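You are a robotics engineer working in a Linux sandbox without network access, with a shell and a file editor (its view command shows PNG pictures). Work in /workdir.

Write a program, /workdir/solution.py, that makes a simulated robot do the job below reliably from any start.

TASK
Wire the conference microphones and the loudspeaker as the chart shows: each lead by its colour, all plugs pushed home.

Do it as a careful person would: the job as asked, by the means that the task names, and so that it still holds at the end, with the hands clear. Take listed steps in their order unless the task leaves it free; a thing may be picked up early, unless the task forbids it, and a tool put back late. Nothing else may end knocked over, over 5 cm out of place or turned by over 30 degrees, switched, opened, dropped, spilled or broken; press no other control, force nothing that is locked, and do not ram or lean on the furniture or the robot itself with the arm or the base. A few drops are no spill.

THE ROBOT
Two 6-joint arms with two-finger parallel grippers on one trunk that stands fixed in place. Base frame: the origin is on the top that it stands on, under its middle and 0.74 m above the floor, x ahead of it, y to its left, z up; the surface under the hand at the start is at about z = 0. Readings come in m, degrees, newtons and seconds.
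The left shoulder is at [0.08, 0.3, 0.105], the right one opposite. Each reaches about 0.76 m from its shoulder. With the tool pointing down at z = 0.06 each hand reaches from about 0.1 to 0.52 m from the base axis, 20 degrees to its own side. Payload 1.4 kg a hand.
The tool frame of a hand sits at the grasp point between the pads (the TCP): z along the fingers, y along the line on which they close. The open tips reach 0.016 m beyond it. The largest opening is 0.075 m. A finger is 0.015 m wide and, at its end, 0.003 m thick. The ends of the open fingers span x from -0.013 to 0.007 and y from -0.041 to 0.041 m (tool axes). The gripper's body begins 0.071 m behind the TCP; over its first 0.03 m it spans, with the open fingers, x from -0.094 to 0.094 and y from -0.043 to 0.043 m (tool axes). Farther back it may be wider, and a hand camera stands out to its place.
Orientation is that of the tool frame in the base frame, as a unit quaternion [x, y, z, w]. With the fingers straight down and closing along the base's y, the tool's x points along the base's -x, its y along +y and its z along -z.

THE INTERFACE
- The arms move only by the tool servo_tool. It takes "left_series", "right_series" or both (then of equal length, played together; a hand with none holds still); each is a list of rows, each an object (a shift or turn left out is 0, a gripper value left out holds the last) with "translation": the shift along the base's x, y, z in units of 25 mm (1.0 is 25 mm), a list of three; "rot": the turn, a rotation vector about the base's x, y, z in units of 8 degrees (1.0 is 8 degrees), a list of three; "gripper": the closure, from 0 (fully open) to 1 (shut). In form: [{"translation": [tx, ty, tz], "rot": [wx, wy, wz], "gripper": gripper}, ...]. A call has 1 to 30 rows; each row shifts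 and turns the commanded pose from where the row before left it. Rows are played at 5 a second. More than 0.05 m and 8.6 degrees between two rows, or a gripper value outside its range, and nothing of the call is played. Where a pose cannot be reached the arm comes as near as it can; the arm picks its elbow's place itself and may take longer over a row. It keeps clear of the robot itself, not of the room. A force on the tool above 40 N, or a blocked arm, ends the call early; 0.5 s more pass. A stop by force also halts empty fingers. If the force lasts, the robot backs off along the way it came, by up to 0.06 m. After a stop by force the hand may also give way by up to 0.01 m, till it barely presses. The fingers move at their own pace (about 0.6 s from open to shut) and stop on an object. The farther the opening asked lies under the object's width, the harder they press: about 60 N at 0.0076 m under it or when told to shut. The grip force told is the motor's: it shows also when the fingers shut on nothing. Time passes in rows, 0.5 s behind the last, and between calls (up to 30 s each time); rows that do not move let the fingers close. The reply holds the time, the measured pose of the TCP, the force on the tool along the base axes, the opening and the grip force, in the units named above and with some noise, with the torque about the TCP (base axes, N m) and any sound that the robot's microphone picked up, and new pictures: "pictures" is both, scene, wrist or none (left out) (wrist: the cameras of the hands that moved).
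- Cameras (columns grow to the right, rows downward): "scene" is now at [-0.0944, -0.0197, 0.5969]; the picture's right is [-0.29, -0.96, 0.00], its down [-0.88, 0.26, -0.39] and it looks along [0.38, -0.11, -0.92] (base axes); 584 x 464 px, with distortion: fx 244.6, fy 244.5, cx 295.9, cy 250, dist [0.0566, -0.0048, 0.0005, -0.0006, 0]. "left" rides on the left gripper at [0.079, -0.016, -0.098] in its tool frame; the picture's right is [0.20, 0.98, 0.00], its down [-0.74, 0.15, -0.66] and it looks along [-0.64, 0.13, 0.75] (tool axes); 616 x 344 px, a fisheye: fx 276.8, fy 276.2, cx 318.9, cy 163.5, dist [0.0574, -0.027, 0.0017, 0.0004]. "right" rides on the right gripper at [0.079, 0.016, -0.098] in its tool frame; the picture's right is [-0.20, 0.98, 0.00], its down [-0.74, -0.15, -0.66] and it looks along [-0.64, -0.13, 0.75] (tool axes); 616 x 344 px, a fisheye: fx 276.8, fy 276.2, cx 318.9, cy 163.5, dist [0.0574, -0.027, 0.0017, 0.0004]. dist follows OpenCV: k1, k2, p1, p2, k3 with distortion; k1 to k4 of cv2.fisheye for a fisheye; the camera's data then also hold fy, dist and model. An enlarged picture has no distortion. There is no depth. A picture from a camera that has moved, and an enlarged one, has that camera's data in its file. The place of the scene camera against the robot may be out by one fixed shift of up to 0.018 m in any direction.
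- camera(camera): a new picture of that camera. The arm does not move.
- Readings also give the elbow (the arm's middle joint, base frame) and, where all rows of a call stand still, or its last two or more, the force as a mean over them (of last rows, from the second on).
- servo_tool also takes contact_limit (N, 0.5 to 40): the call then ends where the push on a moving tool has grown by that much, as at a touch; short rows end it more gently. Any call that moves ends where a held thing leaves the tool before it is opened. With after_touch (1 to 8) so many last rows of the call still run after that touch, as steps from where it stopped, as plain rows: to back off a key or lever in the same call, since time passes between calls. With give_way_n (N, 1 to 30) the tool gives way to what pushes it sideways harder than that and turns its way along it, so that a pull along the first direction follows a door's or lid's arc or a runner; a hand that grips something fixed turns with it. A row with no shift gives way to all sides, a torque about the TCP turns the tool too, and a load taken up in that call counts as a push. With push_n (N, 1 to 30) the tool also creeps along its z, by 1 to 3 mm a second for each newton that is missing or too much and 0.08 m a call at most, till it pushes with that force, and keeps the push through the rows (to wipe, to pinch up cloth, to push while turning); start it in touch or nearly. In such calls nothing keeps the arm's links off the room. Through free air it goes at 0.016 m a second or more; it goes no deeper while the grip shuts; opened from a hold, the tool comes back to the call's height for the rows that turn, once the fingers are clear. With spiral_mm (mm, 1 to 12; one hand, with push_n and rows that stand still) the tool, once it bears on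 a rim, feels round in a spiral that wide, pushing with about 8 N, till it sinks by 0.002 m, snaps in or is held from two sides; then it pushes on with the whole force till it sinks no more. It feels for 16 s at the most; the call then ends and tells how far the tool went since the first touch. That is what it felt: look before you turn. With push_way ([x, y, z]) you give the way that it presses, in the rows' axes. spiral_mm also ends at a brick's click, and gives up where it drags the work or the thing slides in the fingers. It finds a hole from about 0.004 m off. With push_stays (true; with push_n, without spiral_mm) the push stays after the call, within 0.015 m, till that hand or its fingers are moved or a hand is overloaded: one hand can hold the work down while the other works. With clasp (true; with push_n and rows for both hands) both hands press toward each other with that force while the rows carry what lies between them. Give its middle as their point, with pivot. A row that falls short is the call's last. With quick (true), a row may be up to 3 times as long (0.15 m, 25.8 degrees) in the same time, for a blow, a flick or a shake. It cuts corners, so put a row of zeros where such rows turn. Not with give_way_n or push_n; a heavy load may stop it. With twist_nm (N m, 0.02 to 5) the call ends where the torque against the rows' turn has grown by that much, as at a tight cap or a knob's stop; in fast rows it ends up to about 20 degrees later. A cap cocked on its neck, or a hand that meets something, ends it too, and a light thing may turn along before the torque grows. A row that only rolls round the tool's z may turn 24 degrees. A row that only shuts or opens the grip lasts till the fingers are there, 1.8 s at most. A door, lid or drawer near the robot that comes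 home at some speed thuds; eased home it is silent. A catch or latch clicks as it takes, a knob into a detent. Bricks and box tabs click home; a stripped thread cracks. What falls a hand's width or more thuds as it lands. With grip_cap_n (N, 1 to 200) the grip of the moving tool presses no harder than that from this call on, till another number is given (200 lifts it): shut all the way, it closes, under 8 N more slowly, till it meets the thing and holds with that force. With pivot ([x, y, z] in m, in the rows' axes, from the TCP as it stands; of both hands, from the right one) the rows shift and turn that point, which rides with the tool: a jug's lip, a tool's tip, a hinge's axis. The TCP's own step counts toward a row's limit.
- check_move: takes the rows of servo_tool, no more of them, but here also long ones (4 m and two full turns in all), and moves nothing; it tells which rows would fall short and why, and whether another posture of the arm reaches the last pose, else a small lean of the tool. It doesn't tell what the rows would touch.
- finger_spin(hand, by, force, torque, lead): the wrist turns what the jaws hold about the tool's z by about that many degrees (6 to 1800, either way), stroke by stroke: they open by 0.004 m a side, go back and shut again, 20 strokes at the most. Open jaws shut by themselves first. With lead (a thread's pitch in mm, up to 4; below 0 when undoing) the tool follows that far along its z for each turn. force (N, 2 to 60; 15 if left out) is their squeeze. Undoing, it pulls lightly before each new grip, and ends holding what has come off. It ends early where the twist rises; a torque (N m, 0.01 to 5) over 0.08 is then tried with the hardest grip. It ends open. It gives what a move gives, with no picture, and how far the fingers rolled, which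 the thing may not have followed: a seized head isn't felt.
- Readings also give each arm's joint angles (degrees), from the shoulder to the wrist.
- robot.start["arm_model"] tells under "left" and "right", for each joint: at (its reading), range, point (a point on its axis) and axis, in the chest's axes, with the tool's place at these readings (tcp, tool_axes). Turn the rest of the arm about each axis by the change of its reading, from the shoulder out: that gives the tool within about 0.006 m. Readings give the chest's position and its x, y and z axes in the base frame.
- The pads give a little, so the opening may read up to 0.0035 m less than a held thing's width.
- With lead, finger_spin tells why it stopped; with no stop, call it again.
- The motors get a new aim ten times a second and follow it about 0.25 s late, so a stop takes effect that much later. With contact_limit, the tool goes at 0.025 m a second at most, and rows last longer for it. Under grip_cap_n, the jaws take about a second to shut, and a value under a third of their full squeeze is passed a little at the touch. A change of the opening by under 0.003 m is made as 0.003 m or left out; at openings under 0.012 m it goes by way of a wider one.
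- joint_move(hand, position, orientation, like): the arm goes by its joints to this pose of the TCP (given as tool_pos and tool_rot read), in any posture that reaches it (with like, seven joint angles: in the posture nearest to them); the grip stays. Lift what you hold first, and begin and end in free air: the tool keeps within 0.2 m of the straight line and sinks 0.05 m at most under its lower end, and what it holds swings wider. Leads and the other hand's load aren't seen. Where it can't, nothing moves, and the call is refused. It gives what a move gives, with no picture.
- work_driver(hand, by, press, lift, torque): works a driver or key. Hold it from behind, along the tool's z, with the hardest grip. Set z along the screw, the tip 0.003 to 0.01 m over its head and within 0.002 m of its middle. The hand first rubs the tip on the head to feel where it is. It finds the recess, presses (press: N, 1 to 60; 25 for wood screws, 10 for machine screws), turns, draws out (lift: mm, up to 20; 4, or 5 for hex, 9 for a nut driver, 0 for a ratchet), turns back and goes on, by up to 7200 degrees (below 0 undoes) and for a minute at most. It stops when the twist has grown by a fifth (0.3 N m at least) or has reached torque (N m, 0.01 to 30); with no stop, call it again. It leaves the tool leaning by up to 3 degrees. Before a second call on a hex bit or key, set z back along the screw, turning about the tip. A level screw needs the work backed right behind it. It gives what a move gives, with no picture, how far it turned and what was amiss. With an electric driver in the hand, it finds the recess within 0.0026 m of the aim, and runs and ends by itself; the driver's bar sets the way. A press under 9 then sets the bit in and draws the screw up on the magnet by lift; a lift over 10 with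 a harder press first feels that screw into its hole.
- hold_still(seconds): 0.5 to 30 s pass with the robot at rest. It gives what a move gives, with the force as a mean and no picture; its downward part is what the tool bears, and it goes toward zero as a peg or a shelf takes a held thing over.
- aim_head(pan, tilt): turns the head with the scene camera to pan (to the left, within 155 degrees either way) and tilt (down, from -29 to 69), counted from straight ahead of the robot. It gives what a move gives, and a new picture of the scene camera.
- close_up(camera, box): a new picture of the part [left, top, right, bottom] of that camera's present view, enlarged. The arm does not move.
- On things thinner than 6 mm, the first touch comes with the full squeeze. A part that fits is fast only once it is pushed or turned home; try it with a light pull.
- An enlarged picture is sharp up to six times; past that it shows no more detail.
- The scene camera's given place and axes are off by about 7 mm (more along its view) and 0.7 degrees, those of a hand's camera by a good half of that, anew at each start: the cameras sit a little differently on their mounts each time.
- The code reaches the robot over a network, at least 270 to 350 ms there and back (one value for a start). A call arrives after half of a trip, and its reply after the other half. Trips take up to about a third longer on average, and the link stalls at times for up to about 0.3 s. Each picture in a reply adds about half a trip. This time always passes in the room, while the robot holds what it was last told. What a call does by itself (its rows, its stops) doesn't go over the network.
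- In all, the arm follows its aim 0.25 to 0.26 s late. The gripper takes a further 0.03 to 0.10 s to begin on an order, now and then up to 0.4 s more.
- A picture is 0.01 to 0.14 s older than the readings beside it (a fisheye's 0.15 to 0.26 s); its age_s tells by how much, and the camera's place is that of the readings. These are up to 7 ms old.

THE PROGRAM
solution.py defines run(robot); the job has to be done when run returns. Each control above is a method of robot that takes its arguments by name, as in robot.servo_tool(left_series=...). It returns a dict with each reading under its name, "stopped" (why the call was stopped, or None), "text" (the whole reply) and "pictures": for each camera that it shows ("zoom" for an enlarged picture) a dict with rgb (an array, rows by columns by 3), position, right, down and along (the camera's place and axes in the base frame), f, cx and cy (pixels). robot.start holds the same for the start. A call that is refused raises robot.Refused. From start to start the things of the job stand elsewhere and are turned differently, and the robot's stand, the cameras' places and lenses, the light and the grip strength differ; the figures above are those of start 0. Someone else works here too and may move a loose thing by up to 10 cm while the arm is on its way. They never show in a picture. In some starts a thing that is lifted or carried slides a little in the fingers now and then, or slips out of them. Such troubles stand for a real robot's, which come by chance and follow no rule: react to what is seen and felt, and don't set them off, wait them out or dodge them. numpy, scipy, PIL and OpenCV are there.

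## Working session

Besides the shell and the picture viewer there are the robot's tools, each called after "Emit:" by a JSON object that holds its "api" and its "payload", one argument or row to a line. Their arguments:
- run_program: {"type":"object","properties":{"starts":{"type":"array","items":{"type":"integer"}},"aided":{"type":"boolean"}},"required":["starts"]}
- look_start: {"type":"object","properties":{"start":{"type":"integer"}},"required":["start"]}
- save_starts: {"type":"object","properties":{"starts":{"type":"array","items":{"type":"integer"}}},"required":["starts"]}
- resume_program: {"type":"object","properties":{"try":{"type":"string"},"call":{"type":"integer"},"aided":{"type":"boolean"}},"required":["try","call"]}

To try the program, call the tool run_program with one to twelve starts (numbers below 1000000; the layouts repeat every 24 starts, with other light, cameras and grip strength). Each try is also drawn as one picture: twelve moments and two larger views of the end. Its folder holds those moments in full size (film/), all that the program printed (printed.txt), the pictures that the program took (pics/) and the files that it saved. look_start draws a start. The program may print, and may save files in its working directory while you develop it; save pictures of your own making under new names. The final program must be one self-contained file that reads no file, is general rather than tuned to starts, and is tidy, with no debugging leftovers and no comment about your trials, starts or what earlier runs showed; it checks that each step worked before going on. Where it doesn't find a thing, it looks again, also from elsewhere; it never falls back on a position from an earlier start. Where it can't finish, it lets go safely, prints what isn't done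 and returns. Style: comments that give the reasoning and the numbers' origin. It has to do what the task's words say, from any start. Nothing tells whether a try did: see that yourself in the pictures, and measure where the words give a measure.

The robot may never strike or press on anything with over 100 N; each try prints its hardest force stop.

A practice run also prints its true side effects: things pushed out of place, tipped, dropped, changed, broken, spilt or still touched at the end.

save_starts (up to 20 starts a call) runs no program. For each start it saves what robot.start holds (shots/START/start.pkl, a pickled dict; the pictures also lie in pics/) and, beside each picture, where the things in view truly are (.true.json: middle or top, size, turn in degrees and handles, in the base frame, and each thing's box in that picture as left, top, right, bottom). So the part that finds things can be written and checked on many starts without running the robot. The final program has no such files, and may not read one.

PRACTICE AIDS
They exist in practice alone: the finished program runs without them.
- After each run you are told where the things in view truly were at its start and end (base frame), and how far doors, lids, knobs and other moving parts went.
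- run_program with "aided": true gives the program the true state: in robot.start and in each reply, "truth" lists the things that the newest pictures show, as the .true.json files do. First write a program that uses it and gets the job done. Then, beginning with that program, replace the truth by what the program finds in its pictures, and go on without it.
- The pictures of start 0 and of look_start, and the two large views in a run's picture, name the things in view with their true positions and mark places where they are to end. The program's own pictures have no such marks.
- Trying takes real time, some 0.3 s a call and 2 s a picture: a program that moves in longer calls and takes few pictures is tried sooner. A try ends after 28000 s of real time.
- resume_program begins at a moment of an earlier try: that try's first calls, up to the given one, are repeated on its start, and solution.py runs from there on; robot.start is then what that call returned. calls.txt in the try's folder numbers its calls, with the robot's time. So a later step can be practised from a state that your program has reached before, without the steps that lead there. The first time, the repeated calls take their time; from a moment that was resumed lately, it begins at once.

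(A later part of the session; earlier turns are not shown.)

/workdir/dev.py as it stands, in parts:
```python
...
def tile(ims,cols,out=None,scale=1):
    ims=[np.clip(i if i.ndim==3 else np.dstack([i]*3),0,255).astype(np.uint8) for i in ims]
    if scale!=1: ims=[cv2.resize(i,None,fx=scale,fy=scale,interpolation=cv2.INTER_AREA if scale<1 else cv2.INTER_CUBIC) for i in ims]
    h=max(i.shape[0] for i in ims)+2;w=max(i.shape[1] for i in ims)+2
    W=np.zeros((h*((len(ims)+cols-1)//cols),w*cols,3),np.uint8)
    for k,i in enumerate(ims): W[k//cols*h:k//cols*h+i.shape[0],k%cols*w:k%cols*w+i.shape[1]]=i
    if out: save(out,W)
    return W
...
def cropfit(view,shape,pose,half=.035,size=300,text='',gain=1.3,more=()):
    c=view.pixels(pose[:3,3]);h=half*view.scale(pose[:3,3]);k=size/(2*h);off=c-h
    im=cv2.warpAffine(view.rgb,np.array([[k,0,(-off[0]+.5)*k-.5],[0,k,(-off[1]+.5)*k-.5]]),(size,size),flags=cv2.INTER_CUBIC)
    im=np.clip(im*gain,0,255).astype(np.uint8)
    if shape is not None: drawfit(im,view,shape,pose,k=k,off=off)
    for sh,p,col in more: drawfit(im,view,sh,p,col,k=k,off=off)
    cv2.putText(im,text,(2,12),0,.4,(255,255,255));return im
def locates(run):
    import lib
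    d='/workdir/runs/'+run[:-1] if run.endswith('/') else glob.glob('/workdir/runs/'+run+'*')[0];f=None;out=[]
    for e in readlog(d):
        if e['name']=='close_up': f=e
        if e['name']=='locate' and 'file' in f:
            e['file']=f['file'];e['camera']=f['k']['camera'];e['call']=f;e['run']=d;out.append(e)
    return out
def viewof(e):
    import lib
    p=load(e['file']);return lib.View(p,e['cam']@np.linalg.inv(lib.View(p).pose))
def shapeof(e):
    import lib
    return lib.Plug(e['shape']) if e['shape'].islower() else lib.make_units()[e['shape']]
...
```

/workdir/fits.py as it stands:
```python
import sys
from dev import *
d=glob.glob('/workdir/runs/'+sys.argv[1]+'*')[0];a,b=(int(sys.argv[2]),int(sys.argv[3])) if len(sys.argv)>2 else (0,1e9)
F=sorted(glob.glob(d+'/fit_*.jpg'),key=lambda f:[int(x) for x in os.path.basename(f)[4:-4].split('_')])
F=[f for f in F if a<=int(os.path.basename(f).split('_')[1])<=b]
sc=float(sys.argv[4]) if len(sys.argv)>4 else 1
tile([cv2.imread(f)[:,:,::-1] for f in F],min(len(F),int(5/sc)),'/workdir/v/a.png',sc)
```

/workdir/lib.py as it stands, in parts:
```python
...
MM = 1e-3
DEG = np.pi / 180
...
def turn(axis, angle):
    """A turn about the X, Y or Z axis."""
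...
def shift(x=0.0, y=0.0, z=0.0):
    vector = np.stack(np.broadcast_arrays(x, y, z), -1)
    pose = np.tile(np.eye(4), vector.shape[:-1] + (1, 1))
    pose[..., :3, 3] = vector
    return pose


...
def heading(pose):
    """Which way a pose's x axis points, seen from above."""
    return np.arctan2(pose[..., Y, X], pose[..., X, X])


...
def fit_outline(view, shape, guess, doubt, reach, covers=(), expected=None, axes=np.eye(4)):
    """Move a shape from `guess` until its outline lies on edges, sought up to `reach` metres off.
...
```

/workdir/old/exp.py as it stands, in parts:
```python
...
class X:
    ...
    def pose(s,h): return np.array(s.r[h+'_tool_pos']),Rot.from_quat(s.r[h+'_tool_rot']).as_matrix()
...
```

View /workdir/v/a.png

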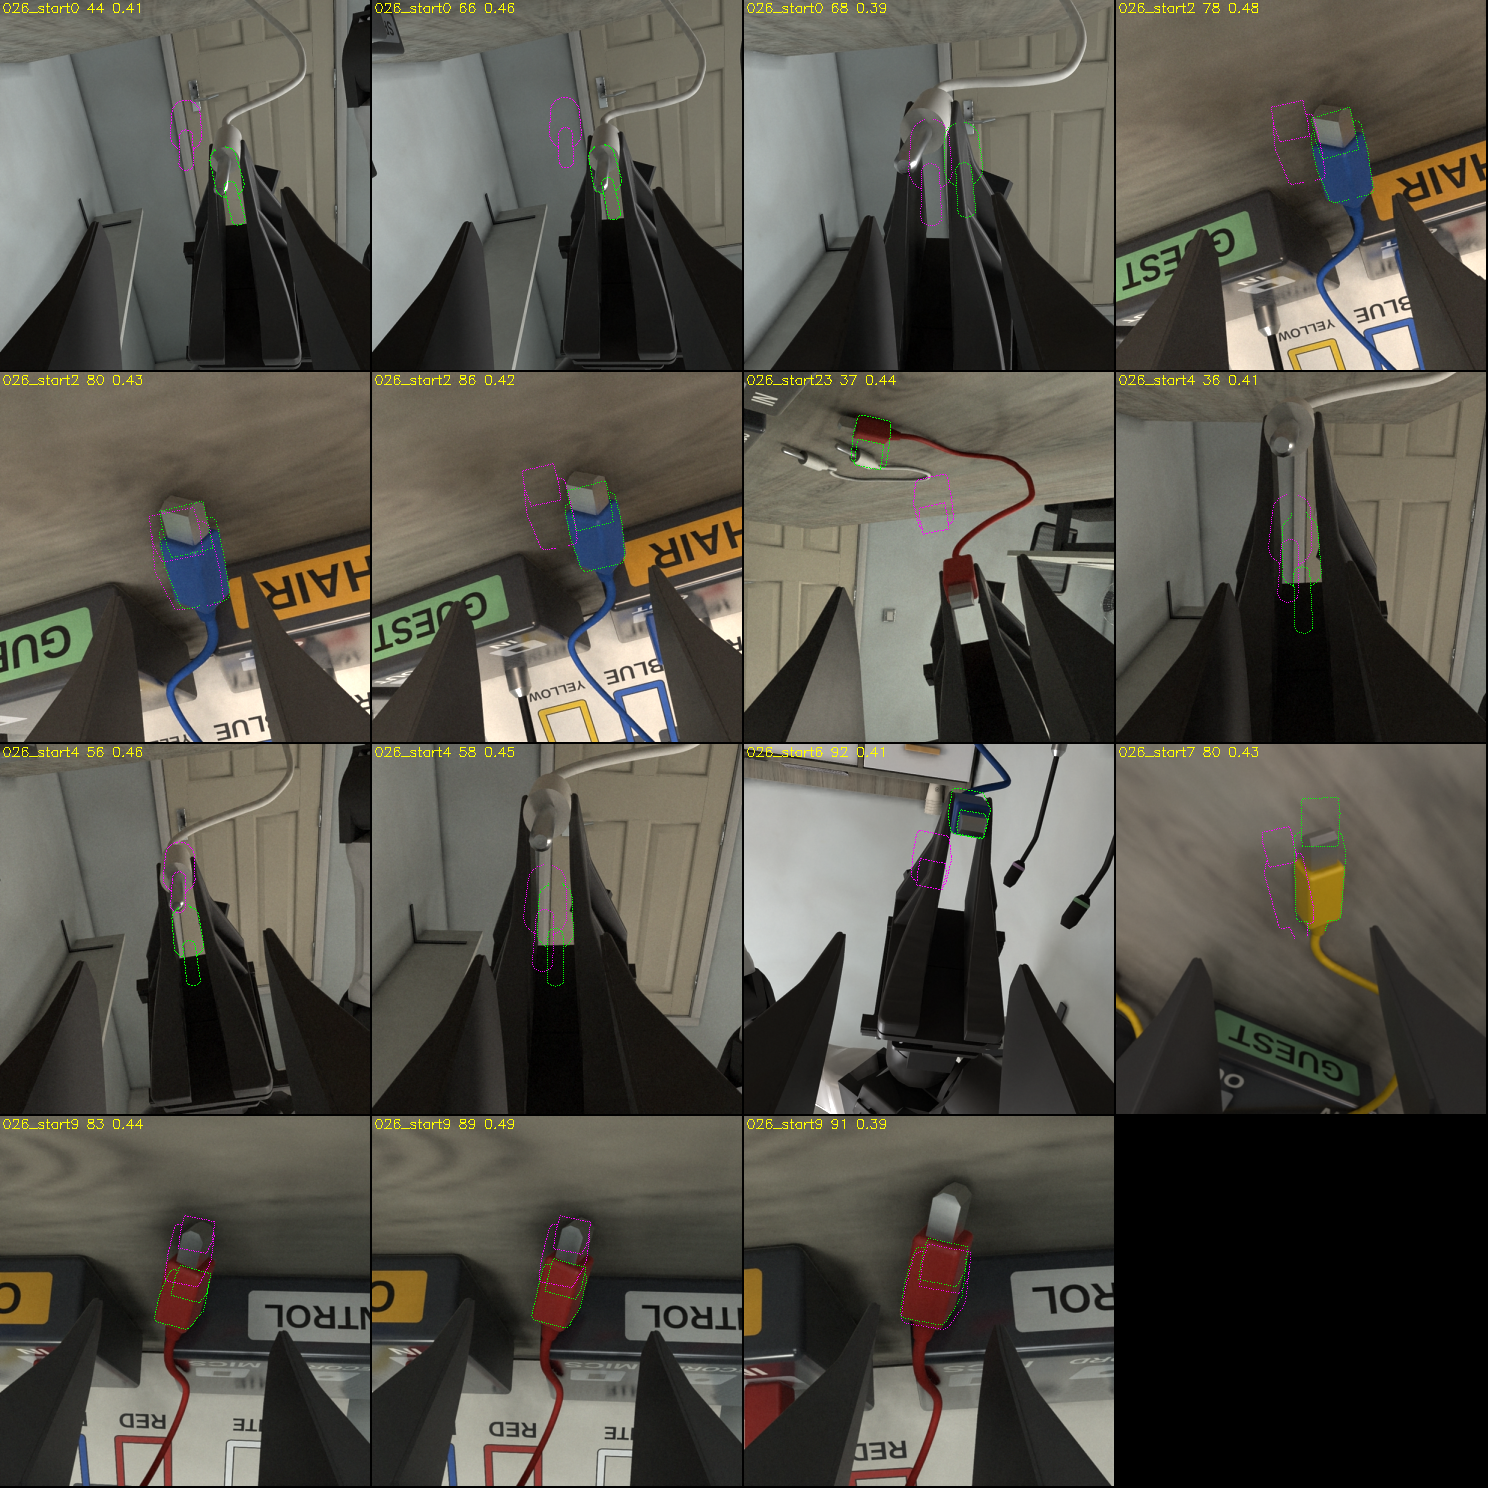

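```bash
cd /workdir && cat > t18.py <<'P'
from dev import *
from lib import *
import time
ims=[]
for r,ns in (('026_start2/',(78,80)),('026_start9/',(83,91)),('026_start7/',(80,))):
    for e in locates(r):
        if e['n'] in ns:
            v=viewof(e);s=shapeof(e);P=e['pose'];t=time.time()
            base=shift(*P[:3,3])@turn(Z,heading(P));R=[]
            for dip in (0,20,40):
                for roll in range(0,180,30):
                    g=base@turn(Y,dip*DEG)@turn(X,roll*DEG)
                    f=fit_outline(v,s,g,(20,20,20,20,15,15),5*MM,e['covers']);R.append(f)
            R.sort(key=lambda f:-f.support)
            print(r,e['n'],'%.2fs'%(time.time()-t),' '.join('%.2f(%d,%d,%d z%d)'%(f.support,*(Rotation.from_matrix(f.pose[:3,:3]).as_euler('ZYX',degrees=True)%[360,360,180]),f.pose[2,3]*1e3) for f in R[:7]))
            ims.append(cropfit(v,s,R[0].pose,.03,300))
tile(ims,5,'v/a.png')
P
python3 t18.py; python3 fits.py 026_start20 22 99 .6; cp v/a.png v/b.png; python3 t18.py >/dev/null
```

```text
026_start2/ 78 0.52s 0.95(175,27,133 z22) 0.94(175,27,133 z22) 0.94(175,27,133 z22) 0.94(175,27,134 z22) 0.94(175,27,134 z22) 0.71(175,25,31 z23) 0.69(175,30,32 z22)
026_start2/ 80 0.52s 0.95(175,28,133 z21) 0.95(175,28,133 z21) 0.95(175,28,133 z21) 0.95(175,28,133 z21) 0.95(175,28,133 z21) 0.71(175,30,31 z21) 0.71(175,26,38 z22)
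026_start9/ 83 0.50s 0.93(168,35,62 z28) 0.81(167,39,58 z26) 0.67(164,47,143 z22) 0.65(167,35,144 z23) 0.63(163,53,112 z23) 0.63(163,53,111 z23) 0.63(163,53,31 z21)
026_start9/ 91 0.52s 0.72(166,42,56 z23) 0.59(162,49,93 z22) 0.59(162,49,92 z22) 0.57(162,44,150 z21) 0.52(167,30,142 z19) 0.51(163,53,66 z23) 0.51(159,53,174 z21)
026_start7/ 80 0.52s 0.45(221,353,104 z39) 0.44(211,81,78 z49) 0.41(221,0,10 z31) 0.40(221,0,10 z31) 0.40(221,351,96 z51) 0.39(222,354,5 z38) 0.39(223,355,174 z38)
```

View /workdir/v/a.png

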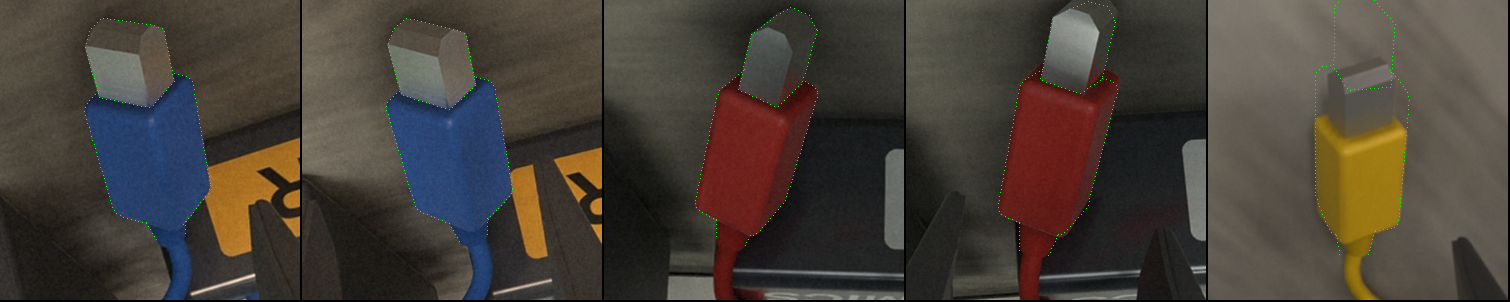

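View /workdir/v/b.png

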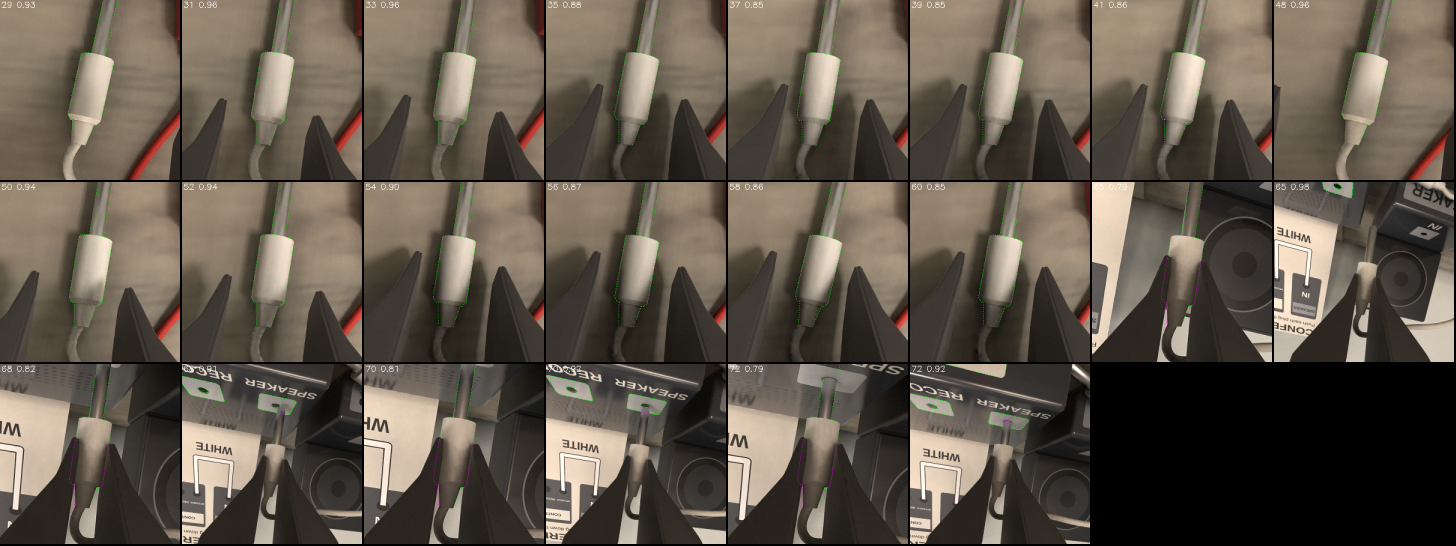

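```bash
cd /workdir && wc -l src/*.py exp/*.py && cat src/00_head.py src/10_arm.py src/20_rig.py
```

```text
  112 src/00_head.py
  116 src/10_arm.py
  138 src/20_rig.py
  100 src/30_view.py
  247 src/40_fit.py
  139 src/50_units.py
  110 src/60_bench.py
  244 src/70_plan.py
   69 src/80_sight.py
  255 src/85_hands.py
   78 src/90_job.py
   99 exp/dbg.py
   26 exp/e10.py
   30 exp/e11.py
   11 exp/e12.py
    6 exp/e13.py
   28 exp/e14.py
   15 exp/e15.py
   25 exp/e5.py
   11 exp/e6.py
   15 exp/e7.py
   10 exp/e8.py
   24 exp/e9.py
 1908 total
"""Wire the conference set as its chart shows.

The plugs lie flat on the table and have to go into their sockets nose down, their wide side
running from front to back.  A hand that has picked a plug off the table cannot hold it so without
its wrist meeting the goosenecks.  So each plug is re-gripped in the air:

    1. the hand that will plug it in (the worker) picks it up from above;
    2. the other hand (the helper) takes it by the nose and gives it a quarter turn;
    3. the worker takes it again from behind, by its wide faces;
    4. the worker comes at the socket from the front, pushes the plug home and tests it.

The arms' readings are off by millimetres and degrees, and a socket leaves half a millimetre of
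play.  The head camera therefore only says roughly where things are.  Each grip and each insertion
is steered by the hand's own camera, which sees the fingers and the goal in one picture.

Lengths are in metres, angles in radians, poses are 4 x 4 matrices in the base frame.
"""
import itertools
from contextlib import suppress
from dataclasses import dataclass, replace

import cv2
import numpy as np
from scipy import ndimage
from scipy.optimize import least_squares
from scipy.sparse.csgraph import dijkstra
from scipy.spatial import ConvexHull
from scipy.spatial.transform import Rotation

MM = 1e-3
DEG = np.pi / 180
X, Y, Z = 0, 1, 2
UP = np.array([0.0, 0.0, 1.0])
HANDS = ("left", "right")
OTHER = {"left": "right", "right": "left"}


class Setback(Exception):
    """A step did not work; the caller tidies up and tries again."""


# ------------------------------------------------------------------------------------------------
# Poses.  Where it makes sense these take arrays, so that many poses are worked out at once.
# ------------------------------------------------------------------------------------------------

def turn(axis, angle):
    """A turn about the X, Y or Z axis."""
    pose = np.tile(np.eye(4), np.shape(angle) + (1, 1))
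    i, j = (axis + 1) % 3, (axis + 2) % 3
    pose[..., i, i] = pose[..., j, j] = np.cos(angle)
    pose[..., j, i] = np.sin(angle)
    pose[..., i, j] = -np.sin(angle)
    return pose


def shift(x=0.0, y=0.0, z=0.0):
    vector = np.stack(np.broadcast_arrays(x, y, z), -1)
    pose = np.tile(np.eye(4), vector.shape[:-1] + (1, 1))
    pose[..., :3, 3] = vector
    return pose


def inverse(pose):
    return np.linalg.inv(pose)


def place(pose, points):
    """Points given in the frame `pose`, in the frame that `pose` is given in."""
    points = np.asarray(points, float)
    if points.ndim == 1:
        return pose[..., :3, :3] @ points + pose[..., :3, 3]
    return points @ np.swapaxes(pose[..., :3, :3], -1, -2) + pose[..., None, :3, 3]


def from_vector(vector):
    """The pose for six numbers: a shift and a rotation vector."""
    pose = shift(*vector[:3])
    pose[:3, :3] = Rotation.from_rotvec(vector[3:]).as_matrix()
    return pose


def to_vector(pose):
    return np.r_[pose[:3, 3], Rotation.from_matrix(pose[:3, :3]).as_rotvec()]


def gap(pose, other):
    """The distance and the angle between two poses."""
    vector = to_vector(inverse(pose) @ other)
    return length(vector[:3]), length(vector[3:])


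def heading(pose):
    """Which way a pose's x axis points, seen from above."""
    return np.arctan2(pose[..., Y, X], pose[..., X, X])


def wrap(angle):
    return (angle + np.pi) % (2 * np.pi) - np.pi


def length(vectors):
    return np.linalg.norm(vectors, axis=-1)


def ramp(value, low, high):
    """0 at `low`, 1 at `high`, level beyond them."""
    return np.clip((value - low) / (high - low), 0, 1)


def grid(xs, ys, zs):
    """All points with these coordinates; a single number adds no dimension."""
    return np.squeeze(np.stack(np.meshgrid(xs, ys, zs, indexing="ij"), -1))
# ------------------------------------------------------------------------------------------------
# The arms' geometry.  Lengths and joint ranges are those of robot.start["arm_model"], restated for
# six angles: base yaw, shoulder, elbow and wrist pitch, wrist sway, roll about the fingers.
# ------------------------------------------------------------------------------------------------

ARM_BASE = {"left": np.array([0.06, 0.3, 0.105]), "right": np.array([0.06, -0.3, 0.105])}
SHOULDER, UPPER_ARM, FOREARM, WRIST_LINK = 0.02, 0.264, 0.25224, 0.074
FOREARM_BEND = 13.76 * DEG
WRIST_TO_TOOL = turn(Y, np.pi) @ shift(0.044, 0, 0.1663)
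JOINT_LOW = np.array([-148, -88, 20, -88, -88, -118]) * DEG  # the elbow is kept short of straight
JOINT_HIGH = np.array([148, 118, 175, 88, 88, 118]) * DEG


def links(hand, q):
    """The frames of the six links, each with its origin on its joint's axis, and of the tool."""
    q = np.moveaxis(q, -1, 0)
    steps = [shift(*ARM_BASE[hand]) @ turn(Z, q[0]),
             shift(x=SHOULDER) @ turn(Y, q[1]),
             shift(z=UPPER_ARM) @ turn(Y, q[2] - FOREARM_BEND),
             shift(z=FOREARM) @ turn(Y, q[3] + FOREARM_BEND - np.pi),
             shift(z=-WRIST_LINK) @ turn(X, q[4]),
             turn(Z, q[5]),
             WRIST_TO_TOOL]
    return list(itertools.accumulate(steps, np.matmul))


def tool_pose(hand, q):
    return links(hand, q)[-1]


def joints_for(hand, tool):
    """The joint angles for a tool pose, elbow up.  Out of reach, the elbow comes out straight."""
    wrist = tool @ inverse(WRIST_TO_TOOL)
    x, y, z = np.moveaxis(wrist[..., :3, 3] - ARM_BASE[hand], -1, 0)
    yaw = np.arctan2(y, x)
    axes = turn(Z, -yaw) @ wrist
    pitch = np.arctan2(axes[..., X, Z], axes[..., Z, Z])
    sway = np.arcsin(np.clip(-axes[..., Y, Z], -1, 1))
    roll = np.arctan2(axes[..., Y, X], axes[..., Y, Y])
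    out = np.hypot(x, y) - SHOULDER + WRIST_LINK * np.sin(pitch)
    up = z + WRIST_LINK * np.cos(pitch)
    cosine = (out ** 2 + up ** 2 - UPPER_ARM ** 2 - FOREARM ** 2) / (2 * UPPER_ARM * FOREARM)
    bend = np.arccos(np.clip(cosine, -1, 1))
    shoulder = np.arctan2(out, up) - np.arctan2(FOREARM * np.sin(bend),
                                                UPPER_ARM + FOREARM * np.cos(bend))
    elbow = bend + FOREARM_BEND
    return np.stack([yaw, shoulder, elbow, wrap(pitch + np.pi - shoulder - elbow), sway, roll], -1)


def joint_room(q):
    """How far the nearest joint is from the end of its range."""
    return np.minimum(q - JOINT_LOW, JOINT_HIGH - q).min(-1)


def jacobian(hand, q, point):
    """How a point that rides on the tool shifts (3 rows) and turns (3 rows) with each joint."""
    frames = np.array(links(hand, q)[:6])
    axes = frames[range(6), :3, [Z, Y, Y, Y, X, Z]]
    return np.hstack([np.cross(axes, point - frames[:, :3, 3]), axes]).T


# The arm's bulk as balls (x, y, z, radius in mm) by link: the hand from the robot's description,
# the rest as measured in the head camera's pictures.
ARM_BALLS = {
    0: [(0, 0, 0, 60)],
    1: [(0, 0, z, 48) for z in (60, 130, 200, 264)],
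    2: [(-35, 0, 60, 48), (-30, 0, 110, 42), (-20, 0, 160, 40), (-10, 0, 210, 40)],
    3: [(0, 0, 0, 46), (35, 0, -35, 36), (38, 0, -74, 38)],
}
HAND_BALLS = np.array([(-44, 0, -166, 38), (-44, 0, -125, 36), (87, 0, -107, 32), (50, 0, -115, 16),
                       (15, 0, -120, 18)]
                      + [(x, y, -88, 22) for x in (-76, -44, -12) for y in (-25, 25)]) * MM
# A finger is a wedge; y counts outward from its pad.  Its edge on the camera's side runs along the
# tool's z, the other slants back at 45 degrees.
FINGER_BALLS = np.array([(0, 1, 11, 5), (-3, 2, 1, 7), (-1, 3, -14, 8), (-16, 3, -14, 8),
                         (-6, 6, -34, 11), (-32, 6, -31, 11), (-8, 9, -56, 14), (-48, 9, -50, 14),
                         (-66, 10, -66, 14)]) * MM
FINGER_CORNERS = np.array([(x, y, z) for xs, ys, z in (((-5, 5), (0, 3), 16),
                                                       ((-80, 7), (0, 24), -71))
                           for x in xs for y in ys]) * MM
NO_LOAD = np.zeros((0, 4))


def fingers(points, opening):
    """Points on one finger, as they lie on each of the two in the tool frame."""
    return [(points[:, :3] + [0, opening / 2, 0]) * [1, side, 1] for side in (1, -1)]


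def hand_balls(opening, load=NO_LOAD):
    """The centres (in the tool frame) and radii of the balls for a hand and what it holds."""
    balls = np.vstack([HAND_BALLS, load] + [np.c_[finger, FINGER_BALLS[:, 3]]
                                            for finger in fingers(FINGER_BALLS, opening)])
    return balls[:, :3], balls[:, 3]


def arm_balls(hand, q, opening, load=NO_LOAD):
    """The same for a whole arm, in the base frame."""
    frames = links(hand, q)
    groups = [(frames[link], np.array(balls)[:, :3] * MM, np.array(balls)[:, 3] * MM)
              for link, balls in ARM_BALLS.items()] + [(frames[-1], *hand_balls(opening, load))]
    return (np.concatenate([place(frame, centres) for frame, centres, _ in groups], -2),
            np.concatenate([radii for _, _, radii in groups]))


def ball_clearance(balls, others):
    """The narrowest gap between two sets of balls."""
    (a, a_radii), (b, b_radii) = balls, others
    square = ((a ** 2).sum(-1)[..., :, None] + (b ** 2).sum(-1)[..., None, :]
              - 2 * a @ np.swapaxes(b, -1, -2))
    return (np.sqrt(np.abs(square)) - a_radii[..., :, None] - b_radii[..., None, :]).min((-1, -2))


def box_distance(points, pose, half):
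    """How far points lie outside a box (below 0: inside)."""
    beyond = np.abs(place(inverse(pose), points)) - half
    return length(np.maximum(beyond, 0)) + np.minimum(beyond.max(-1), 0)
# ------------------------------------------------------------------------------------------------
# Driving the arms
# ------------------------------------------------------------------------------------------------

FULL_OPENING = 0.075
ROW_SHIFT, ROW_TURN = 0.025, 8 * DEG  # the units of servo_tool's rows
# Measured on the arms: a sliding joint trails its command by this much, through friction ...
JOINT_LAG = np.array([0.45, 1.35, 1.05, 1.05, 1.25, 0.75]) * DEG
# ... and a blocked one presses with this many N m for each radian that the command lies ahead.
JOINT_STIFFNESS = np.array([80, 80, 80, 10, 10, 10])


class Rig:
    """The robot with its latest readings, and the joint angles that each arm was last told."""

    def __init__(self, robot):
        self.robot = robot
        self.reading = robot.start
        self.cameras = dict(robot.start["pictures"])
        self.told = {hand: self.joints(hand) for hand in HANDS}
        self.lag = dict.fromkeys(HANDS, JOINT_LAG)
        self.load = {hand: NO_LOAD for hand in HANDS}  # balls in the tool frame
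        self.mount = {hand: inverse(self.tool(hand)) @ View(self.cameras[hand]).pose
                      for hand in HANDS}  # the hand cameras' poses in their tool frames

    def call(self, control, **arguments):
        reply = getattr(self.robot, control)(**arguments)
        if "left_tool_pos" in reply:
            self.reading = reply
        self.cameras.update(reply["pictures"])
        return reply

    def tool(self, hand):
        pose = shift(*self.reading[hand + "_tool_pos"])
        pose[:3, :3] = Rotation.from_quat(self.reading[hand + "_tool_rot"]).as_matrix()
        return pose

    def joints(self, hand):
        """Worked out from the tool's pose, which is read more finely than the angles are."""
        return joints_for(hand, self.tool(hand))

    def opening(self, hand):
        return self.reading[hand + "_opening"]

    def balls(self, hand, q=None):
        """An arm's bulk with what it holds, as it stands or at other joint angles."""
        q = self.joints(hand) if q is None else q
        return arm_balls(hand, q, self.opening(hand), self.load[hand])

    def finger_solids(self, hand, tool=None):
        tool = self.tool(hand) if tool is None else tool
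        return [place(tool, finger) for finger in fingers(FINGER_CORNERS, self.opening(hand))]

    def play(self, hand, commands, opening=None, **options):
        """Send joint angles, a row for each (more where one would be too long)."""
        poses = [tool_pose(hand, self.told[hand])]
        for q in np.clip(commands, JOINT_LOW, JOINT_HIGH):
            distance, angle = gap(poses[-1], tool_pose(hand, q))
            count = int(max(distance / 0.045, angle / (8.2 * DEG))) + 1
            poses += list(tool_pose(hand, np.linspace(self.told[hand], q, count + 1)[1:]))
            self.told[hand] = q
        rows = [{"translation": ((b - a)[:3, 3] / ROW_SHIFT).tolist(),
                 "rot": (to_vector(b @ inverse(a))[3:] / ROW_TURN).tolist()}
                for a, b in zip(poses, poses[1:])]
        if opening is not None:
            rows[0]["gripper"] = 1 - opening / FULL_OPENING
        for first in range(0, len(rows), 30):
            reply = self.call("servo_tool", **{hand + "_series": rows[first:first + 30]}, **options)
            if reply["stopped"]:
                self.told[hand] = self.joints(hand)
                raise Setback(f"the {hand} arm was stopped: {reply['stopped']}")
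        return reply

    def ways(self, hand, path):
        """Which way (-1, 0, 1) each joint turns in each step of a path."""
        steps = np.diff(np.vstack([self.joints(hand), path]), axis=0)
        return np.where(np.abs(steps) > 0.01 * DEG, np.sign(steps), 0)

    def follow(self, hand, path, opening=None):
        """Move through free air along a path of joint angles, a row for each.

        Each joint's command leads by its lag.  At the end the lead is taken back: the joint stays
        where friction holds it, without creeping on.  What is then still missing corrects the lag,
        and the record of what the arm was told, which drifts as the rows add up.
        """
        ways = self.ways(hand, path)
        commands = path + ways * self.lag[hand]
        self.play(hand, [*commands, commands[-1], commands[-1], path[-1]], opening)
        missing = path[-1] - self.joints(hand)
        self.told[hand] = self.told[hand] - 0.4 * np.clip(missing, -2 * DEG, 2 * DEG)
        lag = self.lag[hand] + 0.4 * ways[-1] * np.clip(missing, -0.3 * DEG, 0.3 * DEG)
        self.lag[hand] = np.clip(lag, 0.4 * JOINT_LAG, 1.6 * JOINT_LAG)

    def line(self, hand, goal, pace=0.012):
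        """The path that takes the tool straight to a pose, by `pace` metres a row at most."""
        start = self.tool(hand)
        distance, angle = gap(start, goal)
        count = int(max(distance / pace, angle / (5 * DEG))) + 1
        vector = to_vector(inverse(start) @ goal)
        return joints_for(hand, np.array([start @ from_vector(vector * (k + 1) / count)
                                          for k in range(count)]))

    def glide(self, hand, goal, pace=0.012, opening=None):
        path = self.line(hand, goal, pace)
        if joint_room(path).min() < -1 * DEG:
            raise Setback(f"the {hand} arm does not reach")
        self.follow(hand, path, opening)

    def grip(self, hand, opening):
        """Open or shut the fingers; gives the opening that they come to."""
        self.play(hand, [self.told[hand]] * 2, opening)
        return self.opening(hand)

    def stroke(self, hand, tools, point, forces):
        """Move through tool poses, a row for each, while a point on the tool presses with forces."""
        path = joints_for(hand, tools)
        commands = path + self.ways(hand, path) * self.lag[hand]
        commands += [force_lead(hand, q, point, force) for q, force in zip(path, forces)]
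        return self.play(hand, [*commands, commands[-1], commands[-1]])

    def press(self, hand, point, force):
        """Press with a point on the tool, from wherever it stands."""
        q = self.joints(hand)
        goal = q + force_lead(hand, q, point, force)
        return self.play(hand, [(self.told[hand] + goal) / 2] + [goal] * 4)


def force_lead(hand, q, point, force):
    """How far the joints' commands must lie ahead for a point (tool frame) to exert a force."""
    return force @ jacobian(hand, q, place(tool_pose(hand, q), point))[:3] / JOINT_STIFFNESS


def joint_line(hand, start, goal, pace=0.03, pace_angle=7 * DEG):
    """Even steps from one set of joint angles to another, without the first."""
    probe = tool_pose(hand, np.linspace(start, goal, 9))
    distance = length(np.diff(probe[:, :3, 3], axis=0)).sum()
    count = int(max(distance / pace, np.abs(goal - start).max() / pace_angle)) + 1
    return np.linspace(start, goal, count + 1)[1:]
```

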